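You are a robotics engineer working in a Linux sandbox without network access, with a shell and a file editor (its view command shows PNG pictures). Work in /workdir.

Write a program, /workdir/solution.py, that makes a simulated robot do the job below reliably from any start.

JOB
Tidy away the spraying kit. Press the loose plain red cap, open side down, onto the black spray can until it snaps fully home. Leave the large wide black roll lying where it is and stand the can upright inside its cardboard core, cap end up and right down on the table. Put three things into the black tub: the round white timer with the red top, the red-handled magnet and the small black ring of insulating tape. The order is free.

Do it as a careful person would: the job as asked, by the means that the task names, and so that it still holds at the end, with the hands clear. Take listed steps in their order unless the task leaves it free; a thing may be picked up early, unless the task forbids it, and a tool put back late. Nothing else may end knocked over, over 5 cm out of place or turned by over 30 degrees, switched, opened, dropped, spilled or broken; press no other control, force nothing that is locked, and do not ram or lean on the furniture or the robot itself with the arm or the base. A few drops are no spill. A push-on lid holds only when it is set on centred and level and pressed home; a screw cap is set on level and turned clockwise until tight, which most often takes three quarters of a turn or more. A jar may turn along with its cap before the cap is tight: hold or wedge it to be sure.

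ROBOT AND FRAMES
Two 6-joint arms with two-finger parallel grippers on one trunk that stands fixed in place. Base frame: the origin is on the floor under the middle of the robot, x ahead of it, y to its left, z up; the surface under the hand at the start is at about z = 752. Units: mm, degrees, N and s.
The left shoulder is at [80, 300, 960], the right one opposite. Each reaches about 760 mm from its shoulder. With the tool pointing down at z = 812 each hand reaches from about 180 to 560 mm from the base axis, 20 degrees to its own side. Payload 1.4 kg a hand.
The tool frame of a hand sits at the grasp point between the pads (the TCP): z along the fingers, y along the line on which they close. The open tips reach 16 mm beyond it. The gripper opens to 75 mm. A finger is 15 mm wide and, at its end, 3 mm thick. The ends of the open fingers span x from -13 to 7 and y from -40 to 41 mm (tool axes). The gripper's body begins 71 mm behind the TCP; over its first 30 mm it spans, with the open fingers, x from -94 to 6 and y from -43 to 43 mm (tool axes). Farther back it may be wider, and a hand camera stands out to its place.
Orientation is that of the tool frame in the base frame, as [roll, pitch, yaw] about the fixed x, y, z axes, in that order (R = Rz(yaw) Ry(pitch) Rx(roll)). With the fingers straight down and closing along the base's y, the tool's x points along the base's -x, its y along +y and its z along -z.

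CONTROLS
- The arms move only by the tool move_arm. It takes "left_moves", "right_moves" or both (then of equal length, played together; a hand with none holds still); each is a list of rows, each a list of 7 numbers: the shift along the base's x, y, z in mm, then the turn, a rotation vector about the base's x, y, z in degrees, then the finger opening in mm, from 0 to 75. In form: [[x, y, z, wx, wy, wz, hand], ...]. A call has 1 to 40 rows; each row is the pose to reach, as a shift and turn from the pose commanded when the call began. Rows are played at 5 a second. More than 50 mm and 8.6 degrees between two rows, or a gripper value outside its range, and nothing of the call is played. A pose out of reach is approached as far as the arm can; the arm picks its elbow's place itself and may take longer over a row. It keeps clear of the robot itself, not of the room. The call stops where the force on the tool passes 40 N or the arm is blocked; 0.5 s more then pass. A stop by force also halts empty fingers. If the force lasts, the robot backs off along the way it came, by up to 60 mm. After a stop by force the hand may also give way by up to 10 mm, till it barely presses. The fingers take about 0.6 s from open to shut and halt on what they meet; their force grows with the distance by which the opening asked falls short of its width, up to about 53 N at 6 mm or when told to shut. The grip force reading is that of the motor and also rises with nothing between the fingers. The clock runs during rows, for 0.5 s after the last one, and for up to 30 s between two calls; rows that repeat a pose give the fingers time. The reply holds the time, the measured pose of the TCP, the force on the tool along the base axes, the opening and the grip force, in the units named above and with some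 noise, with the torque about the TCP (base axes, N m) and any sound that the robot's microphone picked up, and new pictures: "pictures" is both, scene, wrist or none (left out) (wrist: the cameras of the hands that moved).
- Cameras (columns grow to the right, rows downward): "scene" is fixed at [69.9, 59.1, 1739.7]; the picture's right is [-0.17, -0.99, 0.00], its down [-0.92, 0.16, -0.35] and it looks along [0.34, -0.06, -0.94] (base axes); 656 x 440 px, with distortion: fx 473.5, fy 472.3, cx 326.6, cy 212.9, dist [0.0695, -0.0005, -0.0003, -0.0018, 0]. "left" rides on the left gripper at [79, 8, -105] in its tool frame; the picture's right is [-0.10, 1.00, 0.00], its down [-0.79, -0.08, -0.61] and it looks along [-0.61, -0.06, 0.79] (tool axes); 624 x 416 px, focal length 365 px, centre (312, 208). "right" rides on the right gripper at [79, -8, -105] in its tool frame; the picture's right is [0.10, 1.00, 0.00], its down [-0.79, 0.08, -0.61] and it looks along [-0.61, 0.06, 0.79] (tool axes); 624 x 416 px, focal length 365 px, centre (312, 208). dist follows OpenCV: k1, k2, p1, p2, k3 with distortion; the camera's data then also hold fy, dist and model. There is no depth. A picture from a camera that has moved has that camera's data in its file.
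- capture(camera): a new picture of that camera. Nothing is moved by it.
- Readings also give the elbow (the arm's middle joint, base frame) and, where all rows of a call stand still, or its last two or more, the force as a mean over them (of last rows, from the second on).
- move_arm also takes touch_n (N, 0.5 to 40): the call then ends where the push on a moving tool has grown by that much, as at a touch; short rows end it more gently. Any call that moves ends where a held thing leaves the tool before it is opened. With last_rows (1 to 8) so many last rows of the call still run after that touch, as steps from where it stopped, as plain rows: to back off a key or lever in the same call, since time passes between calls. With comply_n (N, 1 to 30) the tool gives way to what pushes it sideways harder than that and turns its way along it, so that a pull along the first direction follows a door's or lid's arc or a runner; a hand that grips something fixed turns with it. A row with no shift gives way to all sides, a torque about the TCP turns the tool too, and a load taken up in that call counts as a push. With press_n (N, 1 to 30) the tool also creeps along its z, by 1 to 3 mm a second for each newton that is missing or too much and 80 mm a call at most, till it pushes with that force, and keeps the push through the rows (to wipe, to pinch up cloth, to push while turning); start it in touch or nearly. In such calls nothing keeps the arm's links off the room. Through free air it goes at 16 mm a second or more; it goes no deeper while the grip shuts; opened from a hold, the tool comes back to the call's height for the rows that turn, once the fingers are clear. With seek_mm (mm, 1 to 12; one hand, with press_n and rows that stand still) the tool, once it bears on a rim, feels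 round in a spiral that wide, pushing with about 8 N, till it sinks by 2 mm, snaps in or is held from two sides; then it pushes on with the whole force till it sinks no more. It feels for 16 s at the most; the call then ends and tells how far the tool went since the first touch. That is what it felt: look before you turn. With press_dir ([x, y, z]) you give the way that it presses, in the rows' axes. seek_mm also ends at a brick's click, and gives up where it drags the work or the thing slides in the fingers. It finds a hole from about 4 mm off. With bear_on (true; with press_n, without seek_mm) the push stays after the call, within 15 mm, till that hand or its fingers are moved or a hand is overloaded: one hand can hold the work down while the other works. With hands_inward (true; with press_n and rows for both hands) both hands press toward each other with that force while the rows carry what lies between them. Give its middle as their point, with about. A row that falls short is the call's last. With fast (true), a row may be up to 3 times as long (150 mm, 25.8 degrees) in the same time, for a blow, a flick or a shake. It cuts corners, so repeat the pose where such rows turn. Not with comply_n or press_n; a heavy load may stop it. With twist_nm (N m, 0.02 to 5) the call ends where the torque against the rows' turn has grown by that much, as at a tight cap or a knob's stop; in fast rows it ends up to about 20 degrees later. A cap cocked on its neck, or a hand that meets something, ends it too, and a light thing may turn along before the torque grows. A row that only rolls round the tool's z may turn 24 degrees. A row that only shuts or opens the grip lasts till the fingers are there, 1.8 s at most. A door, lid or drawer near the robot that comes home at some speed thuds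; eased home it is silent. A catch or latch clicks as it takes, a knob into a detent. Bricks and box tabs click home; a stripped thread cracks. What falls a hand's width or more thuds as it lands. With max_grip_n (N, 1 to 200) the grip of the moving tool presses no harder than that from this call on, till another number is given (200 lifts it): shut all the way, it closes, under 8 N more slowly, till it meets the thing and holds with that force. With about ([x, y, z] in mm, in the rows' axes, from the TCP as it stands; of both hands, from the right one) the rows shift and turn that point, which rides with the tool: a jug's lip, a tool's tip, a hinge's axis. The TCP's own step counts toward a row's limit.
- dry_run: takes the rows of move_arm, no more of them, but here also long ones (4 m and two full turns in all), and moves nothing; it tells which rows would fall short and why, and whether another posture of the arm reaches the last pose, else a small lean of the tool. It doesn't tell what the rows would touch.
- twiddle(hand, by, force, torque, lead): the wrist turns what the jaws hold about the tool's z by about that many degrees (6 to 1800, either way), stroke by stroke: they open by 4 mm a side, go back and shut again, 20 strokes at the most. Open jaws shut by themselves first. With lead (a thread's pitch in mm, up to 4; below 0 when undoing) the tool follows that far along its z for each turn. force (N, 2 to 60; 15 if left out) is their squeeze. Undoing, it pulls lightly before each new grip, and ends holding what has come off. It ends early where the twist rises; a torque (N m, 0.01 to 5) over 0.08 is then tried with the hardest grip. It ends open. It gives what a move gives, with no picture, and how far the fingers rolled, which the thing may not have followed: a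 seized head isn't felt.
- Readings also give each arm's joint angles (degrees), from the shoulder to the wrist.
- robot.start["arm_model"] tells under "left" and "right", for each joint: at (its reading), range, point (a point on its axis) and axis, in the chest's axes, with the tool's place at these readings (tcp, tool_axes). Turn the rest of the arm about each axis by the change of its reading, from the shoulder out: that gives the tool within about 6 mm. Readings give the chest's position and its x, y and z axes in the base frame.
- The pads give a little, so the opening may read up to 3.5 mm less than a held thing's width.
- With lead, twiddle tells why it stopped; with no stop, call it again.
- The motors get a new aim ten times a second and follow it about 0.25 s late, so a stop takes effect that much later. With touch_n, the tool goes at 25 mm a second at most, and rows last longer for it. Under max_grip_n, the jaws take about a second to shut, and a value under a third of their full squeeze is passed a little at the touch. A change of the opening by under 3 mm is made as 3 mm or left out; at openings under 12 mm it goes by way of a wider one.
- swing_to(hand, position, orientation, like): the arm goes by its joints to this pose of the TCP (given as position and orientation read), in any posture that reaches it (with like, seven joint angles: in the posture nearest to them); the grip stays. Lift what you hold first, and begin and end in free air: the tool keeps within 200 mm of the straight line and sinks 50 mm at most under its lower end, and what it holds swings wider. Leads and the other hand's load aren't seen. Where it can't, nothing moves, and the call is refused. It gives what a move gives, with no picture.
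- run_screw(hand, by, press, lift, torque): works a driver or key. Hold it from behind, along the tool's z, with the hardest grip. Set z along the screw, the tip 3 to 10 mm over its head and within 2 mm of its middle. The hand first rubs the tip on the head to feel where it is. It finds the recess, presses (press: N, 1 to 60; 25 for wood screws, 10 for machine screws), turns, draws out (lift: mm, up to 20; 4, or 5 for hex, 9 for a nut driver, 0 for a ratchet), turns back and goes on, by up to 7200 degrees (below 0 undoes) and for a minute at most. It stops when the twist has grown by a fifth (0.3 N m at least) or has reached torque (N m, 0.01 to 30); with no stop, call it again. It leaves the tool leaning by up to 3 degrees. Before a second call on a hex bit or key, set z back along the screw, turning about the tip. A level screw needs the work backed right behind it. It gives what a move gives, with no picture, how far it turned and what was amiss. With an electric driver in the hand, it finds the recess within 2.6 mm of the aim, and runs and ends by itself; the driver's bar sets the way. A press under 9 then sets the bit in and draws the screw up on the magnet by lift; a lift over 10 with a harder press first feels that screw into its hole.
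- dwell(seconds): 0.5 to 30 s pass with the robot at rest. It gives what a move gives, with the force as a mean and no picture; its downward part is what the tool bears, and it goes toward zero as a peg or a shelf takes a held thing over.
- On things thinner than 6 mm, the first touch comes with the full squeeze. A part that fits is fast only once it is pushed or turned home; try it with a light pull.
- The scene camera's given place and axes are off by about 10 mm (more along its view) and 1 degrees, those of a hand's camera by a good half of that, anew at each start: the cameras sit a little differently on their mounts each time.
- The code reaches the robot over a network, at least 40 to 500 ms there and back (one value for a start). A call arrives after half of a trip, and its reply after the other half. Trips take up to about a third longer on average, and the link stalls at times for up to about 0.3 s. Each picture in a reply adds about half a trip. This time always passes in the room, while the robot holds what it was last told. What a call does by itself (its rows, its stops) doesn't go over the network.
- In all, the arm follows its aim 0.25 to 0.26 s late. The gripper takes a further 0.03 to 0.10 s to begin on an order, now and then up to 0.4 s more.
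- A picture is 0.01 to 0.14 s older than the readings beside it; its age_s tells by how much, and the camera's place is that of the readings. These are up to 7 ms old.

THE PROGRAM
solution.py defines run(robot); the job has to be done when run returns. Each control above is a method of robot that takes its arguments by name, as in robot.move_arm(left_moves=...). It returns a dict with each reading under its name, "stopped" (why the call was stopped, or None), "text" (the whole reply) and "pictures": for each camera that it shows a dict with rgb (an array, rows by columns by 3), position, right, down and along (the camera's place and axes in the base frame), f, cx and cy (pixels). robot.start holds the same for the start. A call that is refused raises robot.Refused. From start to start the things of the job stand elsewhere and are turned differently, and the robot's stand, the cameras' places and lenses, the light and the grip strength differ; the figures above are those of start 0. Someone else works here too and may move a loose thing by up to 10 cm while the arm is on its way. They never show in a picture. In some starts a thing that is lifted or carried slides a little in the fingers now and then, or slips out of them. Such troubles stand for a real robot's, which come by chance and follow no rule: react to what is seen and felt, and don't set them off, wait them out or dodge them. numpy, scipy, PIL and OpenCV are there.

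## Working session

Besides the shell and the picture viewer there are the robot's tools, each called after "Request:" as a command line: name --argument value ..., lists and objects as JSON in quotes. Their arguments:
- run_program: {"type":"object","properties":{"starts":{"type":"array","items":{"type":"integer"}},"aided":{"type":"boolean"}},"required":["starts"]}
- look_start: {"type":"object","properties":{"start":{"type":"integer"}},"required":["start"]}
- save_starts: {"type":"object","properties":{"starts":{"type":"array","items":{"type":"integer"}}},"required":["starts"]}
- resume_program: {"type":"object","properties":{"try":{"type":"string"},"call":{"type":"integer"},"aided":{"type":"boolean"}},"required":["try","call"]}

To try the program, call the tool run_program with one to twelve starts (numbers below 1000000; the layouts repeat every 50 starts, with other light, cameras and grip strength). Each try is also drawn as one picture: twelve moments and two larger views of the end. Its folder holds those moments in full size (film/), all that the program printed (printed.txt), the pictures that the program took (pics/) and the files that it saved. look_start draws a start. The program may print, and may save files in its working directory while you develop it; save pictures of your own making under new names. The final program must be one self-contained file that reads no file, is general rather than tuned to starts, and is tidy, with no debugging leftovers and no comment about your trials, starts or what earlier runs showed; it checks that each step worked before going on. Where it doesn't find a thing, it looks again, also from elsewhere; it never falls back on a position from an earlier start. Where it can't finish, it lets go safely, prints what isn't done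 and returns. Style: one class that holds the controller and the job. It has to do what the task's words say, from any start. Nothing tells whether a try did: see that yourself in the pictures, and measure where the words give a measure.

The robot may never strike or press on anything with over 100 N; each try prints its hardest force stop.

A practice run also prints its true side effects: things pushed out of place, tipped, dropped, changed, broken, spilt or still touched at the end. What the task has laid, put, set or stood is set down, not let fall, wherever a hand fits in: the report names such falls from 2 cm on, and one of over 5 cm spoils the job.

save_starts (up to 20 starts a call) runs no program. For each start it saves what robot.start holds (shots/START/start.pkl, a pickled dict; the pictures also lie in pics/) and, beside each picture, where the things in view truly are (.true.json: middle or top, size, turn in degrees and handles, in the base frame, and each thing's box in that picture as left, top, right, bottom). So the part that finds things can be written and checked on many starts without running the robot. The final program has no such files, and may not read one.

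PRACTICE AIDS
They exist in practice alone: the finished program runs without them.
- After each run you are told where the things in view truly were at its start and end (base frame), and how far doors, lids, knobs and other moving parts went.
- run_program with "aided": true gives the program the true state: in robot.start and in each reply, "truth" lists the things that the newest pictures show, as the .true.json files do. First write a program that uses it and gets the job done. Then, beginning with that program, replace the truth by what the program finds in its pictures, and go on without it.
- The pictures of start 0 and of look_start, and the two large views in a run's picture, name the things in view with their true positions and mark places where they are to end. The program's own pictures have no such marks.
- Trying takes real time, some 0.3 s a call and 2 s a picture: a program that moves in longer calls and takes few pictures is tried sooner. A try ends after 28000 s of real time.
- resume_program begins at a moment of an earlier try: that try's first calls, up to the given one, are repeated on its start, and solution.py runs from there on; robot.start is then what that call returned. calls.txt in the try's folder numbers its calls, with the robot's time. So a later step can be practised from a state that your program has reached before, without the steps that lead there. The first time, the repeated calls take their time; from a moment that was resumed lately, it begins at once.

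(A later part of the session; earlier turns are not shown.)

```bash
cd /workdir && sed -n 1,290p src/p3.py
```

```text
    def reach(self, hand, grasp, position, opening, lift, solids, memo):
        """The best heading for a grasp of a thing at this position, with a score; None if there is none."""
        key = (hand, grasp.tool.tobytes(), position.tobytes(), opening)
        if key not in memo:
            if (hand, opening) not in memo:
                memo[hand, opening] = hand_balls(hand, opening, self.mounts[hand])
            best = None
            for swing in sorted(range(-96, 97, 12), key=abs):
                if best and best.score >= AMPLE - 0.05 * abs(swing) - best.strain:
                    break
                heading = bearing(hand, position) + swing
                tool = yawed(position, heading) @ grasp.tool
                ease = joint_room(self.posture(hand, tool))
                ease = ease > 5 and min(ease, joint_room(self.posture(hand, raised(tool, lift))))
                gap = ease > 5 and self.room(tool, memo[hand, opening], solids)
                if gap >= 3:
                    strain = 0.2 * max(0, 25 - ease)
                    score = min(gap, AMPLE) - 0.05 * abs(swing) - strain
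                    if not best or score > best.score:
                        best = Record(heading=heading, score=score, gap=gap, strain=strain * (swing == 0))
            memo[key] = best
        return memo[key]

    def plan_move(self, name, source, spots, solids, memo):
        """The best hand, grasp and headings for carrying a thing from source, or from nowhere, to one of the spots."""
        best = None
        ways = [(self.load.grasp, self.load.hand)] if self.load else itertools.product(grasps(name), SIDE)
        for grasp, hand in ways if spots else ():
            if best and best.score >= AMPLE - grasp.cost - spots[0].cost:
                break
            take = Record(score=AMPLE) if source is None else self.reach(hand, grasp, source, grasp.take, grasp.lift, solids, memo)
            for spot in spots if take else ():
                if best and best.score >= take.score - grasp.cost - spot.cost:
                    break
                slack = (0, 0, 8 * (spot.host == "tub"))
                leave = self.reach(hand, grasp, spot.position + slack, grasp.leave, spot.lift - slack[2], solids, memo)
                score = leave and min(take.score, leave.score) - grasp.cost - spot.cost
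                if leave and (not best or score > best.score):
                    best = Record(name=name, hand=hand, grasp=grasp, source=source, take=take, spot=spot,
                                  leave=leave, score=score)
        return best

    def spot_on(self, host, offset, lift, cost=0.0):
        """A place to put a thing, tied to the thing that is to carry it."""
        offset = np.array(offset, float)
        return Record(host=host, offset=offset, lift=lift, cost=cost,
                      position=carry(self.place_of(host), offset) if host else offset)

    def goal_spots(self, name):
        """Where a thing is to end, best first."""
        if name == "cap":
            return [self.spot_on("can", (0, 0, CAP_SEAT), 50)]
        if name == "can":
            return [self.spot_on("roll", (0, 0, 0), 75)]
        inside = {other: thing.base[:3, 3] for other, thing in self.stowed.items()}
        radius, spots = SHAPES[name].radius, []
        if name != "tape" and "tape" in inside:
            top = inside["tape"] + (0, 0, SHAPES["tape"].height)
            offsets = [(top + (x, y, 0), math.hypot(x, y) / 3 + 6 * (name == "magnet"))
                       for x, y, _ in box((-6, 0, 6), (-6, 0, 6), (0,))]
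        else:
            offsets = []
        # The floor holds two of the things with ease, so the timer goes onto the flat ring.
        for x, y, z in box(range(-48, 49, 8), range(-16, 17, 8), (TUB_FLOOR,)):
            if inside or abs(x) >= (40 if name == "magnet" else 16):
                offsets.append((np.array([x, y, z]), 6 * (name == "timer")))
        for offset, cost in offsets:
            gaps = [73 - abs(offset[0]) - radius, 46 - abs(offset[1]) - radius]
            gaps += [math.dist(offset[:2], place[:2]) - radius - SHAPES[other].radius for other, place in inside.items()
                     if place[2] + SHAPES[other].height > offset[2] + 5]
            if min(gaps) > 1:
                spots.append(self.spot_on("tub", offset, 98 - offset[2], cost + max(0, 11 - min(gaps))))
        return sorted(spots, key=lambda spot: spot.cost)

    def first_spots(self):
        """The spots for the magnet in the empty tub, rated also by the room that they leave for the ring."""
        spots = self.goal_spots("magnet")
        for end in (-1, 1):
            self.stowed["magnet"] = Record(shape=SHAPES["magnet"], base=pose((42 * end, 0, TUB_FLOOR)))
            ring = self.plan_move("tape", None, self.goal_spots("tape"), self.solids(LOOSE), {})
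            del self.stowed["magnet"]
            for spot in spots:
                spot.cost += (spot.offset[0] * end > 0) * (1.5 * max(0, 7 - ring.score) if ring else 30)
        return sorted(spots, key=lambda spot: spot.cost)

    def can_take(self, name, position, solids):
        """Whether some hand has room to take a thing from this position."""
        memo = {}
        ways = (self.reach(hand, grasp, position, grasp.take, grasp.lift, solids, memo) for grasp in grasps(name) for hand in SIDE)
        return any(way and way.score > 5 for way in ways)

    def table_spots(self, name, solids):
        """Free places on the cloth for putting a thing down meanwhile, the roomiest first."""
        places = self.spare_spots
        gaps = self.clutter_gap(places)
        for shape, to_shape in solids:
            gaps = np.minimum(gaps, distance(shape, shape.shadow, carry(to_shape, places)))
        gaps, spots = gaps - SHAPES[name].radius, []
        for i in np.argsort(-gaps):
            if gaps[i] > 12 and all(math.dist(places[i], spot.position) > 45 for spot in spots):
                spots.append(self.spot_on(None, places[i], 30, 0.1 * max(0, 45 - gaps[i])))
        return spots

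    def plan(self, name):
        """The next move for a thing: to its goal, or to a place on the table from where that goes better."""
        solids, memo = self.solids([name]), {}
        goals = self.first_spots() if name == "magnet" and not self.stowed else self.goal_spots(name)
        if not self.plan_move(name, None, goals, solids, memo):
            return None
        source = self.place_of(name)[:3, 3]
        best = self.plan_move(name, source, goals, solids, memo)
        if self.relays[name] < 3 and not (best and best.score > AMPLE - 6):
            for spot in self.table_spots(name, solids):
                first = self.plan_move(name, source, [spot], solids, memo)
                second = first and self.plan_move(name, spot.position, goals, solids, memo)
                if second:
                    detour = math.dist(source, spot.position) + math.dist(spot.position, second.spot.position)
                    first.score = min(first.score + 2, second.score) - 2 - 0.003 * detour - 3 * self.relays[name]
                    best = first if not best or first.score > best.score else best
        return best

    def lane_gap(self, lane, name, placed):
        """The gap between a thing and the balls that the tub and the hand sweep in a slide."""
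        shape = self.things[name].shape
        return (distance(shape, shape.shadow, carry(inverse(placed), lane[:, :3])) - lane[:, 3]).min()

    def movable(self):
        return [name for name in (*LOOSE, "cap", "can") if name in self.things and not self.is_done(name)]

    def plan_slide(self, ends):
        """The best hand, pinch and end for sliding the tub, of these ends with their costs."""
        tub, movable = self.place_of("tub"), self.movable()
        solids, fixed = self.solids(movable), self.solids([*movable, "tub"])
        skin = np.column_stack([SHAPES["tub"].skin, np.zeros(len(SHAPES["tub"].skin))])
        plans = []
        for hand in SIDE:
            balls, options, chosen = hand_balls(hand, 28, self.mounts[hand]), [], []
            farthest = max([tub] + [end for end, _ in ends], key=lambda end: math.dist(end[:3, 3], arm_foot(hand)))
            for pinch in pinches():
                ease = joint_room(self.posture(hand, farthest @ pinch.tool))
                gap = ease > 10 and self.room(tub @ pinch.tool, balls, solids)
                if gap > 3:
                    options.append((min(gap, 8) - pinch.cost - 0.25 * max(0, 35 - ease), pinch))
            for score, pinch in sorted(options, key=lambda option: -option[0]):
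                if len(chosen) < 8 and all(apart(pinch.tool, other.tool) > 15 for other in chosen):
                    chosen.append(pinch)
                    swept = np.vstack([skin, np.column_stack([carry(pinch.tool, balls[:, :3]), balls[:, 3]])])
                    plans += [self.judge_slide(hand, pinch, end, swept, fixed, score - cost) for end, cost in ends]
        return max(filter(None, plans), key=lambda plan: plan.score, default=None)

    def judge_slide(self, hand, pinch, end, swept, fixed, score):
        """Rates one way of sliding the tub; None if it is out of reach or something is in the way for good."""
        tub = self.place_of("tub")
        frames = [blend(tub, end, share) for share in np.linspace(0, 1, step_count(tub, end, 20, 5) + 1)]
        if min(joint_room(self.posture(hand, frame @ pinch.tool)) for frame in frames) < 8:
            return None
        lane = np.array([np.column_stack([carry(frame, swept[:, :3]), swept[:, 3]]) for frame in frames])
        gaps = [self.clutter_gap(lane.reshape(-1, 4)).reshape(len(frames), -1) + 8]
        gaps += [distance(shape, shape.shadow, carry(to_shape, lane[..., :3])) for shape, to_shape in fixed]
        gaps = np.minimum((np.array(gaps) - swept[:, 3]).min(2), AMPLE)
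        squeeze = (np.minimum(gaps[:, 0], gaps[:, -1] if self.tub_home is not None else AMPLE) - gaps.min(1)).max()
        if squeeze > 7:
            return None
        lane = lane.reshape(-1, 4)
        blockers = [name for name in self.movable() if self.lane_gap(lane, name, self.place_of(name)) < AMPLE]
        return Record(name="tub", hand=hand, grasp=pinch, end=end, lane=lane, blockers=blockers,
                      score=score - 0.5 * squeeze - 3 * len(blockers))

    def plan_fetch(self):
        """A slide that brings the tub near enough for a hand to reach its floor."""
        tub, ends = self.place_of("tub"), []
        for hand, swing, (span, cost) in itertools.product(SIDE, range(-12, 13, 2), ((600, 4), (575, 1), (550, 0))):
            heading = yawed((*arm_foot(hand)[:2], TABLE), bearing(hand, tub[:3, 3]) + swing)
            end = shifted(tub, carry(heading, np.array([span, 0, 0])) - tub[:3, 3])
            ends.append((end, cost + apart(tub, end) / 25 + 3 * (apart(tub, end) > TUB_HOME - 5)))
        return self.plan_slide(sorted(ends, key=lambda entry: entry[1])[:45])

    def plan_return(self):
        """A slide that takes the tub back to where it stood, or nearly."""
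        tub, home = self.place_of("tub"), self.tub_home
        plans = [self.plan_slide([(shifted(home, (tub - home)[:3, 3] * short / apart(tub, home)), short / 4)])
                 for short in (10, 22, 33)]
        return max(filter(None, plans), key=lambda plan: plan.score, default=None)

    def plan_clearing(self, slide):
        """A move that takes a thing out of the way of a slide, or from where it can't be taken afterwards."""
        for name in sorted(self.movable(), key=lambda name: name not in slide.blockers):
            solids, source = self.solids([name]), self.place_of(name)[:3, 3]
            later = self.solids([name, "tub"]) + [(SHAPES["tub"], inverse(slide.end))]
            if name not in slide.blockers and (name not in LOOSE or self.can_take(name, source, later)):
                continue
            spots = [spot for spot in self.table_spots(name, solids)
                     if self.lane_gap(slide.lane, name, pose(spot.position)) > 28 and self.can_take(name, spot.position, later)]
            if name == "can" and self.snapped and self.lane_gap(slide.lane, name, self.place_of("roll")) > AMPLE:
                spots = self.goal_spots(name) + [Record(**{**vars(spot), "cost": spot.cost + 6}) for spot in spots]
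            plan = self.relays[name] < 5 and self.plan_move(name, source, spots, solids, {})
            if plan:
                return plan
        return None

    def viewpoint(self, hand, name, near):
        """A pose close to near from which the hand's camera sees most of a thing."""
        picture = self.newest[hand][0]
        picture = Record(**{**vars(picture), "free": np.ones_like(picture.free)})
        self.mask_hand(picture, hand)
        balls, solids, best = self.balls(hand), self.solids(), (0, None)
        places = {other: self.place_of(other) for other in self.things}
        turn = yawed((0, 0, 0), yaw_of(near))
        offsets = box((0, -40, -80, -130, -190), (0, -60, 60) if self.load else (0,), (0, 30, 60, 110))
        for offset in sorted(offsets, key=np.linalg.norm):
            tool, cost = shifted(near, carry(turn, np.array(offset))), np.linalg.norm(offset) / 700
            if best[0] < 1 - cost and joint_room(self.posture(hand, tool)) > 4 and self.room(tool, balls, solids, True) > 22:
                if self.load:
                    places[self.load.name] = tool @ self.load.grip
                camera = tool @ self.mounts[hand]
                edges_at = self.edge_finder(picture, camera, name, self.things[name].shape, places)
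                edges_at(inverse(camera) @ places[name])
                best = max(best, (edges_at.share - cost, tool), key=lambda entry: entry[0])
        return best[1]

    # ------------------------------------------------------------------------------- surveying

    def missing(self):
        return [name for name in NAMES if name not in {**self.things, **self.stowed} and not (name == "cap" and self.capped)]

    def find_missing(self, picture, view, least):
        """Searches a picture for the things whose place isn't known."""
        for name in self.missing():
            shape = SHAPES["capped can" if name == "can" and self.capped else name]
            rests = [yawed((0, 0, 0), yaw) for yaw in range(0, 180, 12)] if name == "tub" else [pose()]
            found = self.search(picture, view, name, shape, rests)
            if name == "cap" and "timer" not in self.things:
                found = self.sort_red_discs(picture, view, found)
            if found and found[0].score > least * SURE[name]:
                self.accept(view, name, shape, found[0])

    def sort_red_discs(self, picture, view, found):
        """Of the cap and the timer's top, the cap is the wider one and is red down to the table."""
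        discs = [disc for disc in self.search(picture, view, "timer", SHAPES["timer"], [pose()]) if disc.score > 0.5]
        pairs = [(cap, disc) for cap in found for disc in discs if apart(cap.placed, disc.placed) < 30]
        if len(discs) < 2:
            return []
        pairs.sort(key=lambda pair: pair[1].score - pair[0].score - 2 * pair[1].fit.swell)
        return [cap for cap, _ in pairs]

    def map_clutter(self, picture, view):
        """Marks what else is on the table, and the bare cloth between the things of the job."""
        to_camera = inverse(self.camera(view))
        known = ~picture.free
        for name, thing in self.things.items():
            known |= cover(picture, carry(to_camera @ self.place_of(name), thing.shape.skin), picture.focal[0] / 70)
        grey = cv2.GaussianBlur(picture.rgb.mean(2), (0, 0), 1)
        slope = np.hypot(cv2.Sobel(grey, -1, 1, 0), cv2.Sobel(grey, -1, 0, 1)) / 8
        rough = ((slope > 0.045 * (grey + 0.3)) | (grey < 0.3)) & ~known
        cells = np.array(box(*map(range, MAP_CELLS), (0,))) * MAP_CELL + (*MAP_CORNER, TABLE)
        pixels = project(picture, carry(to_camera, cells)).reshape(*MAP_CELLS, 2)
        clutter = look_up(rough.astype(np.float32), pixels) > 0.4
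        self.open_table = cv2.distanceTransform((~clutter).astype(np.uint8), cv2.DIST_L2, 5) * MAP_CELL
        hull = cv2.convexHull(np.array([self.place_of(name)[:2, 3] for name in self.things], np.float32))
        cells = cells.reshape(*MAP_CELLS, 3)[::3, ::3][in_view(picture, pixels)[::3, ::3]]
        self.spare_spots = cells[[cv2.pointPolygonTest(hull, tuple(cell[:2]), True) > -25 for cell in cells]]
        self.trace("map", clutter)

    def survey(self):
        """Draws the arms back and brings the places of all things up to date."""
        for swings, least in (((0, 0), 1), ((40, 0), 1), ((0, 40), 1), ((0, -45), 1), ((0, 0), 0.75)):
            for hand, swing in zip(SIDE, swings):
                self.park(hand, swing)
            for name, seen in self.look("scene").items():
                if seen is False:
                    del self.things[name]
            self.find_missing(*self.newest["scene"], least)
            if not self.missing():
                break
        if self.open_table is None and len(self.things) > 2:
            self.map_clutter(*self.newest["scene"])
        for hand in SIDE:
            self.park(hand)

    def calibrate(self, hand, targets):
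        """Looks at the things from a few high poses, which tells how the arm's readings are off."""
        if hand in self.calibrated:
            return
        centre = np.mean(targets, axis=0)
        for target, swing, tilt, span in ((centre, 0, 0, 330), (targets[0], 25, 15, 340), (targets[-1], -25, 5, 300)):
            aims = [leaning(target, bearing(hand, target) + swing, lean) for lean in range(tilt, 40, 5)]
            tools = [shifted(aim, carry(yawed((0, 0, 0), yaw_of(aim)), np.array([-back, 0, TABLE + 270 - target[2]])))
                     for back in range(span - 230, 450, 40) for aim in aims]
            tool = next((tool for tool in tools if joint_room(self.posture(hand, tool)) > 8 and tool[0, 3] > 180), None)
```

```bash
cd /workdir && sed -n 290,540p src/p3.py; cat src/dbg.py
```

```text
            tool = next((tool for tool in tools if joint_room(self.posture(hand, tool)) > 8 and tool[0, 3] > 180), None)
            if tool is not None:
                self.travel(hand, tool)
                self.look(hand)
        if sum(view.source == hand for view, _, _ in self.sightings) < 3:
            raise RuntimeError(f"the {hand} camera shows too little")
        self.calibrated.add(hand)

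    # -------------------------------------------------------------------------------- handling

    def confirm(self, hand, name, needed=False):
        """Looks at a thing from where the hand is, and makes sure that it is still there."""
        self.note(name, self.place_of(name), loose=3, sunk=self.things[name].sunk)
        seen = self.look(hand)
        if seen[name] is False or needed and not seen[name]:
            raise RuntimeError(f"the {name} is no longer where it was")

    def inspect(self, hand, name, near):
        """Looks at a thing from a place where it shows well, and tells whether there is such a place."""
        tool = self.viewpoint(hand, name, near)
        if tool is not None:
            self.travel(hand, tool)
            self.confirm(hand, name, needed=True)
        return tool is not None

    def grip(self, hand, name, grasp, held):
        """Closes the fingers on a thing. held() gives the thing's pose, turned as the grasp needs it."""
        self.travel(hand, raised(held() @ grasp.tool, grasp.lift))
        self.confirm(hand, name, needed=True)
        self.set_fingers(hand, grasp.take)
        self.settle(hand, raised(held() @ grasp.tool, grasp.lift), 4)
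        if self.lower(hand, raised(held() @ grasp.tool, 2)) > 7:
            raise RuntimeError(f"the {hand} hand met something on its way down to the {name}")
        self.confirm(hand, name)
        self.settle(hand, held() @ grasp.tool, 2.2)
        self.set_fingers(hand, 0, SQUEEZE[name])
        width = self.readings[f"{hand}_opening"]
        if not -6 < width - grasp.width < 7:
            raise RuntimeError(f"the fingers closed to {width:.0f} mm on the {name}")
        grip = inverse(self.tool(hand)) @ held()
        grip[1, 3] = inverse(grasp.tool)[1, 3]
        self.load = Record(hand=hand, name=name, grasp=grasp, grip=grip, width=width)

    def let_go(self, placed, lift, loose=3):
        """Opens the fingers, takes the thing to stand there, and lifts them clear."""
        load, self.load = self.load, None
        self.borne[load.hand] = 0
        self.note(load.name, placed, loose, sunk=0.5 if placed[2, 3] < TABLE + 1 else 3)
        self.set_fingers(load.hand, load.grasp.leave)
        clear = placed[2, 3] + self.things[load.name].shape.height + 35 - self.tool(load.hand)[2, 3]
        self.lift(load.hand, max(clear, lift))
        self.set_fingers(load.hand, 75)

    def carry_out(self, plan):
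        """Takes a thing, unless it is held already, and sets it down at its spot."""
        self.trace("plan", plan)
        hand, name, spot = plan.hand, plan.name, plan.spot
        self.relays[name] += spot.host is None
        if not self.load:
            self.grip(hand, name, plan.grasp, lambda: yawed(self.place_of(name)[:3, 3], plan.take.heading))
            start = self.tool(hand)
            if WEIGHT[name] > 1:
                self.glide(hand, raised(start, 2), bear=WEIGHT[name])
            self.glide(hand, raised(start, 25), pace=15, bear=WEIGHT[name])

        def meant():
            return yawed(carry(self.place_of(spot.host), spot.offset) if spot.host else spot.position, plan.leave.heading)

        def goal(height=0):
            return raised(meant(), height) @ inverse(self.load.grip)

        seen = spot.host and self.inspect(hand, spot.host, goal(spot.lift))
        self.travel(hand, goal(spot.lift))
        if spot.host:
            self.confirm(hand, spot.host, needed=not seen)
        else:
            self.look(hand)
        self.settle(hand, goal(spot.lift), 4)
        balls, solids = hand_balls(hand, plan.grasp.leave, self.mounts[hand]), self.solids()
        short = next((short for short in (-1, 2, 5, 8) if self.room(goal(short), balls, solids) > 2), 10)
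        short = 3 if spot.host == "can" else short
        for offset in (0, 7, -7, 14, -14) if spot.host == "roll" else (0,):
            aside = carry(yawed((0, 0, 0), plan.leave.heading), np.array([offset, 0, 0]))
            if offset:
                self.lift(hand, 20)
                self.settle(hand, shifted(goal(spot.lift), aside), 3)
            if self.lower(hand, shifted(goal(short), aside), within=2 if spot.host in ("can", "roll") else 3) + short < 14:
                break
        else:
            raise RuntimeError(f"the {name} met something on its way down")
        if spot.host == "can":
            self.set_fingers(hand, 0, 24)
            self.press(hand)
        elif WEIGHT[name] > 1:
            self.glide(hand, self.tool(hand), bear=0)
        self.let_go(shifted(meant(), (self.place_of(name) - meant())[:3, 3] * (1, 1, 0)), spot.lift)
        self.look(hand)
        if spot.host == "tub":
            self.stow(name)
        if spot.host == "can":
            self.capped = True
            del self.things["cap"]
            self.note("can", self.place_of("can"), loose=3, shape=SHAPES["capped can"])

    def stow(self, name):
        """From now on a thing goes with the tub."""
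        base = inverse(self.place_of("tub")) @ self.place_of(name)
        self.stowed[name] = Record(shape=self.things.pop(name).shape, base=base)

    def press(self, hand):
        """Presses straight down, harder and harder until the cap is heard to snap, and eases off again."""
        seat = self.tool(hand)
        for force in (9, 15, 20, 25, 30, 34):
            if self.snapped or self.miss(hand, seat, rise=0) > 8:
                break
            self.glide(hand, raised(seat, self.tool(hand)[2, 3] - seat[2, 3]), bear=-force)
        self.glide(hand, raised(seat, self.tool(hand)[2, 3] - seat[2, 3]), bear=0)

    def push_cap(self):
        """Presses the cap home from above with the shut fingers."""
        self.mishaps["cap"] += 1
        self.working_on = "cap"
        grasp = Record(tool=leaning((-1, 0, CAP_SEAT + 51 + 17), 0, 12))
        solids, position = self.solids(["can"]), self.place_of("can")[:3, 3]
        ways = [(self.reach(hand, grasp, position, 24, 30, solids, {}), hand) for hand in SIDE]
        ways = [(way.score + 5 * (hand in self.calibrated), way.heading, hand) for way, hand in ways if way]
        if not ways:
            raise RuntimeError("no hand can press on the cap")
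        _, heading, hand = max(ways)
        self.calibrate(hand, [position])
        self.travel(hand, raised(yawed(position, heading) @ grasp.tool, 35))
        self.confirm(hand, "can", needed=True)
        self.set_fingers(hand, 24)
        self.lower(hand, raised(yawed(self.place_of("can")[:3, 3], heading) @ grasp.tool, 4))
        self.press(hand)
        self.lift(hand, 40)
        self.set_fingers(hand, 75)

    def slide(self, plan):
        """Slides the tub by its rim."""
        self.trace("slide", plan)
        hand, pinch = plan.hand, plan.grasp
        self.relays["tub"] += 1
        if self.tub_home is None:
            self.tub_home = self.place_of("tub")
        self.grip(hand, "tub", pinch, lambda: self.place_of("tub"))
        start, end = self.tool(hand), raised(plan.end @ inverse(self.load.grip), 2)
        for share in np.linspace(0, 1, step_count(start, end, 20, 5) + 1)[1:]:
            self.glide(hand, blend(start, end, share), pace=12)
        self.settle(hand, end, 4)
        self.put_tub_down()
        self.confirm(hand, "tub")

    def put_tub_down(self):
        placed = self.place_of("tub")
        self.let_go(yawed((*placed[:2, 3], TABLE), yaw_of(placed)), 40, loose=6)

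    # ------------------------------------------------------------------------------------- job

    def is_done(self, name):
        if name == "cap":
            return self.capped and self.snapped
        if name == "can":
            return self.capped and {"can", "roll"} <= set(self.things) and apart(*map(self.place_of, ("can", "roll"))) < 12
        if name == "tub":
            return self.tub_home is None or name in self.things and apart(self.place_of(name), self.tub_home) < TUB_HOME
        return name in self.stowed

    def plan_for(self, name):
        """The next move toward getting a thing where it is to end; None if there is none."""
        if name in ("cap", "can"):
            return self.plan(name)
        span = min(math.dist(self.place_of("tub")[:2, 3], arm_foot(hand)[:2]) for hand in SIDE)
        slide = self.plan_return() if name == "tub" else span > 622 and self.relays["tub"] < 5 and self.plan_fetch()
        plan = slide and (self.plan_clearing(slide) or not slide.blockers and slide)
        return plan or name != "tub" and self.plan(name)

    def next_step(self):
        """Does one move of the job. False if there is none that can be done."""
        if self.load:
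            name, solids = self.load.name, self.solids()
            ready = self.mishaps[name] % 4 != 3 and HOSTS[name] in self.things and (name != "can" or self.snapped)
            plan = ready and self.plan_move(name, None, self.goal_spots(name), solids, {})
            plan = plan or self.plan_move(name, None, self.table_spots(name, solids), solids, {})
            if plan:
                self.carry_out(plan)
            return bool(plan)
        if self.capped and not self.snapped and self.mishaps["cap"] < 6 and "can" in self.things:
            self.push_cap()
            return True
        for name, host in HOSTS.items():
            if self.is_done(name) or not {name, host} <= set(self.things) or name == "can" and not self.snapped:
                continue
            plan = self.mishaps[name] < 8 and self.plan_for(name)
            if not plan:
                continue
            self.working_on = plan.name
            if plan.hand not in self.calibrated:
                self.calibrate(plan.hand, [self.place_of(plan.name)[:3, 3], self.place_of(host)[:3, 3]])
                hand, plan = plan.hand, self.plan_for(name)
                if not plan or plan.hand != hand:
                    return True
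            if plan.name == "tub":
                self.slide(plan)
            else:
                self.carry_out(plan)
            return True
        return False

    def back_off(self):
        """After a mishap, lets go of what isn't properly held and lifts the hand clear."""
        hand = self.active
        if self.load and self.load.name == "tub":
            self.put_tub_down()
        elif not self.load and self.openings[hand] == 0:
            self.set_fingers(hand, min(75, self.readings[f"{hand}_opening"] + 14))
        for height in (90, 60, 30):
            if joint_room(self.posture(hand, raised(self.tool(hand), height))) > 1:
                self.lift(hand, height)
                break
        if not self.load:
            self.set_fingers(hand, 75)

    def run(self):
        troubled = False
        for _ in range(40):
            try:
                if troubled:
                    self.back_off()
                troubled = False
                self.survey()
                if not self.next_step():
                    break
            except (RuntimeError, self.robot.Refused) as trouble:
                print(f"{trouble}; looking again")
                self.trace("TROUBLE", trouble)
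                self.mishaps[self.working_on] += 1
                troubled = True
                if self.mishaps[self.working_on] > 10:
                    break
        print("not done:", [name for name in HOSTS if not self.is_done(name)])


def run(robot):
    Job(robot).run()


import os, pickle, time
np.set_printoptions(suppress=True, linewidth=200, precision=1)
TRUE = {'lid': 'cap', 'kitchen timer': 'timer', 'insulating tape': 'tape', 'duct tape': 'roll', 'pick-up magnet': 'magnet', 'spray can': 'can', 'plastic tub': 'tub'}


def overlay(picture, edges_at, placed, colour):
    if not hasattr(picture, 'drawn'):
        picture.drawn = np.ascontiguousarray(np.clip(215 * picture.rgb[..., ::-1] ** 0.8, 0, 255).astype(np.uint8))
        picture.drawn[~picture.free, 0] |= 64
    share = edges_at.share
    for u, v in np.round(project(picture, carry(placed, edges_at(placed).points))).astype(int):
        picture.drawn[v, u] = colour
    edges_at.share = share


class Debug(Job):
    def __init__(self, robot):
        self.log = open('log.txt', 'w'); self.count = 0; self.t0 = time.time(); self.line = []; self.last = None
        super().__init__(robot)

    def say(self, *a):
        print('%5.1f' % self.readings['clock'], *a, file=self.log, flush=True)

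    def trace(self, kind, *a):
        if kind in ('track', 'load'):
            source, name, share, fit, picture, edges_at, expected = a
            if share > 0.05:
                overlay(picture, edges_at, expected, (255, 0, 255))
                if fit: overlay(picture, edges_at, fit.placed, (0, 255, 0))
                self.line.append('%s %.1f/%.2f' % (name, share, fit.score if fit else 0) + (' d%s' % parts(inverse(self.load.grip) @ self.mounts[source] @ fit.placed) if kind == 'load' and fit else ''))
        elif kind == 'glide':
            hand, goal, reply = a; t = self.tool(hand)
            extra = [l[:70] for l in reply['text'].split('\n') if not l.startswith(('left', 'right', 'chest', 'move_arm', 'clock', 'stopped')) or 'short' in l]
            self.say('  g', hand[0], goal[:3, 3].round(), 'miss', np.r_[t[:3, 3] - goal[:3, 3], parts(inverse(goal) @ t)[3:]], 'F', reply[hand + '_wrist_force'], 'b%.0f' % self.borne[hand], 'o', reply[hand + '_opening'], (reply['stopped'] or '')[:60], *extra)
        elif kind == 'plan':
            p = a[0]; self.say('PLAN', p.name, p.hand, 'tilt %.0f' % np.degrees(np.arccos(-p.grasp.tool[2, 2])), 'at', p.grasp.tool[:3, 3], 'w', p.grasp.width, *([] if p.source is None else ['from', p.source.round(), 'hd %.0f gap %.0f' % (p.take.heading, p.take.gap)]), '->', p.spot.host, p.spot.offset.round(), 'hd %.0f gap %.0f' % (p.leave.heading, p.leave.gap), 'score %.1f' % p.score)
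        elif kind == 'slide':
            p = a[0]; self.say('SLIDE', p.hand, 'tilt %.0f' % np.degrees(np.arccos(-p.grasp.tool[2, 2])), 'at', p.grasp.tool[:3, 3], 'from', self.place_of('tub')[:2, 3], 'to', p.end[:2, 3], 'score %.1f' % p.score)
        elif kind == 'map':
            im = np.dstack([a[0] * 255, np.minimum(self.open_table * 3, 255), a[0] * 0]).astype(np.uint8)
            for c in self.spare_spots: im[tuple(((c[:2] - MAP_CORNER) / MAP_CELL).astype(int))] = (0, 0, 255)
            cv2.imwrite('map.png', im[::-1, ::-1])
        elif kind == 'search':
            self.say(kind, a[0], *['%d,%d:%.2f' % (*p, v) for p, v in a[1]])
        else:
            self.say(kind, *a)

    def look(self, source):
        self.line = []; before = dict(self.things); old = {n: self.place_of(n) for n in self.things}
        seen = super().look(source); self.count += 1; picture = self.newest[source][0]
        if hasattr(picture, 'drawn'): cv2.imwrite('v%02d_%s.jpg' % (self.count, source), picture.drawn, [cv2.IMWRITE_JPEG_QUALITY, 92])
        self.say('LOOK', self.count, source, '; '.join(self.line), 'MISSED' * (False in seen.values()), *[n for n, v in seen.items() if v is False], *['MOVED %s %s' % (n, (self.place_of(n) - old[n])[:3, 3]) for n in before if apart(old[n], self.place_of(n)) > 2 or self.things[n] is not before[n]])
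        return seen

    def set_fingers(self, hand, opening, *a):
        super().set_fingers(hand, opening, *a)
        self.say('  fingers', hand[0], opening, '->', self.readings[hand + '_opening'], 'grip', self.readings[hand + '_grasp_force'])

    def survey(self):
        super().survey()
        self.say('SURVEY', {n: self.place_of(n)[:3, 3].round().astype(int).tolist() for n in self.things}, 'real %.0f cpu %.0f s, call %d' % (time.time() - self.t0, time.process_time(), self.robot.calls))
        pickle.dump({k: v for k, v in vars(self).items() if k not in ('robot', 'log', 't0')}, open('state%d.pkl' % self.robot.calls, 'wb'))


class Counted:
    def __init__(self, robot):
        self.robot, self.start, self.calls = robot, robot.start, 0

    def __getattr__(self, name):
        if name == 'Refused':
            return self.robot.Refused
        def call(**kw):
            self.calls += 1; t = time.time(); r = getattr(self.robot, name)(**kw)
            with open('calls.pkl', 'ab') as f: pickle.dump((self.calls, name, kw, {k: v for k, v in r.items() if k != 'pictures'}, time.time() - t), f)
            return r
        return call


RESUME = None


def run(robot):
    robot = Counted(robot)
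    if RESUME:
        state = pickle.load(open('/workdir/runs/%s/state%d.pkl' % RESUME, 'rb'))
        robot.start = {**robot.start, 'pictures': {hand: state['finger_shots'][hand][0] for hand in SIDE}}
        robot.calls = RESUME[1]
    job = Debug(robot)
    if RESUME:
        vars(job).update(state)
    job.run()
```

```bash
cd /workdir && cat tmp/fr.py tmp/stiff.py tmp/st.py tmp/sub.py; cat tmp/t_flow.py; ls runs/012_start3 | head -20
```

```text
import sys; sys.path.insert(0,'/workdir/tmp')
from stiff import *
import stiff
def torques4(h,q,F,M):
    fr=joint_frames(h,q); p=fr[3][:3,3]
    t=np.array([(f[:3,:3]@a)@(np.cross((p-f[:3,3])/1000,F)) for f,a in zip(fr,joint_axes(h))]); t[3:]=1e-3*np.random.randn(3)
    t[0]=joint_axes(h)[0]@np.cross((fr[4][:3,3]-fr[0][:3,3])/1000,F)
    return t
stiff.torques=torques4
for d in sys.argv[1:]:
    X=[x for x in data(d) if x[4][2]>35 and x[1][2]>35]; C=np.zeros(6)
    for _ in range(4):
        R,T=resid(X,C); C=C-(R*T).sum(0)/(T*T).sum(0); C[3:]=0
    R0,_=resid(X,0*C); R,T=resid(X,C); print(d,len(X),'deg/Nm',C[:3],'res0',R0.std(0),'res',R.std(0),'sdT',T.std(0)[:3])
import pickle,glob,sys,numpy as np
sys.path.insert(0,'/workdir')
from solution import *
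np.set_printoptions(precision=2,suppress=True,linewidth=200)
def calls(d):
    out=[]
    with open(d+'/calls.pkl','rb') as f:
        while True:
            try: out.append(pickle.load(f))
            except EOFError: return out
def rpose(r,h):
    roll,pitch,yaw=r[h+'_orientation']; return yawed(r[h+'_position'],yaw)@pose(turn=(0,pitch,0))@pose(turn=(roll,0,0))
def torques(h,q,F,M):
    fr=joint_frames(h,q); p=fr[-1][:3,3]
    return np.array([(f[:3,:3]@a)@(np.array(M)+np.cross((p-f[:3,3])/1000,F)) for f,a in zip(fr,joint_axes(h))])
def data(d):
    last={}; X=[];Y=[];Q=[]
    for n,name,kw,r,_ in calls(d):
        if name!='move_arm': continue
        h='left' if 'left_moves' in kw else 'right'
        P=rpose(r,h); q=solve_joints(h,P); t=torques(h,q,r[h+'_wrist_force'],r[h+'_moment'])
        row=np.array(kw[h+'_moves'][-1][:6])
        if h in last and not r['stopped'] and 'press_n' not in kw and 0<np.linalg.norm(row[:3])<45 and last[h][2]:
            X.append((h,last[h][0],last[h][1],row,q,t))
        last[h]=q,t,'press_n' not in kw and not r['stopped']
    return X
def resid(X,C):
    R=[];T=[]
    for h,q0,t0,row,q,t in X:
        c0=joint_frames(h,q0-C*t0)[-1]; c1=pose(turn=row[3:])@c0; c1[:3,3]=c0[:3,3]+row[:3]
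        R.append(solve_joints(h,c1)-(q-C*t)); T.append(t-t0)
    return np.array(R),np.array(T)
if __name__=='__main__':
  for d in sys.argv[1:]:
    X=data(d); C=np.zeros(6)
    for _ in range(4):
        R,T=resid(X,C); C=C-(R*T).sum(0)/(T*T).sum(0)
    R,T=resid(X,C); print(d,len(X),'deg/Nm',C,'K',57.3/C,'res',R.std(0),'sdT',T.std(0))
import sys; sys.path.insert(0,'/workdir/tmp')
from t_plan import *
def st(run,call):
    s=int(run.split('start')[1]); S=pickle.load(open(f'/workdir/runs/{run}/state{call}.pkl','rb'))
    r=Fake(); r.start={**S['readings'],'pictures':{h:S['finger_shots'][h][0] for h in SIDE}}; J=Debug(r); vars(J).update(S); return J
def sub(f, a, b):
    f='/workdir/src/'+f; s=open(f).read(); assert s.count(a)==1, (f,a,s.count(a)); open(f,'w').write(s.replace(a,b))
def between(f, a, b, new):
    f='/workdir/src/'+f; s=open(f).read(); i=s.index(a); j=s.index(b,i+1); open(f,'w').write(s[:i]+new+s[j:])
"""Kinematic dry flow of the whole job on cached layouts."""
import sys; sys.path.insert(0,'/workdir/tmp')
from top import *
def flow(s):
    r=Fake(); r.start=pickle.load(open(f'/workdir/shots/{s}/start.pkl','rb')); J=Debug(r); st=pickle.load(open(f'/workdir/tmp/states/{s}.pkl','rb'))
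    for k in ('mean','spread','values','covariance','things','open_table','spare_spots','calibrated'): setattr(J,k,st[k])
    out=[]; t0=time.time(); lanes=[]; tl=lambda p:np.degrees(np.arccos(-p.grasp.tool[2,2])); im=None
    def carry_out(p):
        out.append('%s%s %s%.0f %.0f'%(p.name[:3],'' if p.spot.host else '~',p.hand[0],tl(p),p.score)+(' [%s g%.0f/%.0f sw%.0f D%.0f]'%(p.spot.offset[:2].round().astype(int),p.take.gap,p.leave.gap,p.leave.heading-bearing(p.hand,p.spot.position),math.dist(p.spot.position[:2],arm_foot(p.hand)[:2])) if p.spot.host=='tub' and p.score<3 else '')); J.relays[p.name]+=p.spot.host is None
        J.note(p.name,pose(p.spot.position))
        if p.spot.host=='tub': J.stow(p.name)
        if p.spot.host=='can': del J.things['cap']; J.capped=J.snapped=True; J.note('can',J.place_of('can'),shape=SHAPES['capped can'])
    def slide(p):
        J.relays['tub']+=1
        if J.tub_home is None: J.tub_home=J.place_of('tub')
        ease=min(joint_room(J.posture(p.hand,f@p.grasp.tool)) for f in (p.end,J.place_of('tub')))
        out.append('SLIDE %s%.0f%s %.0fmm e%.0f %.0f'%(p.hand[0],tl(p),'c'*int(p.grasp.cost>0.06*tl(p)+1),apart(p.end,J.place_of('tub')),ease,p.score)); lanes.append(top(J,[(p.lane[:,:3],(0,180,180))]))
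        J.note('tub',p.end)
    J.carry_out=carry_out; J.slide=slide
    for _ in range(14):
        if not J.next_step(): break
    print(s,', '.join(out),'LEFT' ,[n for n in HOSTS if not J.is_done(n) and n in J.things],'%.0fs'%(time.time()-t0),flush=True)
    if lanes: cv2.imwrite(f'lane{s}.png',lanes[0])
for s in eval(sys.argv[1]): flow(s)
calls.pkl
calls.txt
film
film.png
log.txt
map.png
pics
printed.txt
solution.py
state113.pkl
state127.pkl
state142.pkl
state150.pkl
state3.pkl
state40.pkl
state58.pkl
state79.pkl
v02_right.jpg
v03_right.jpg
v04_right.jpg
```

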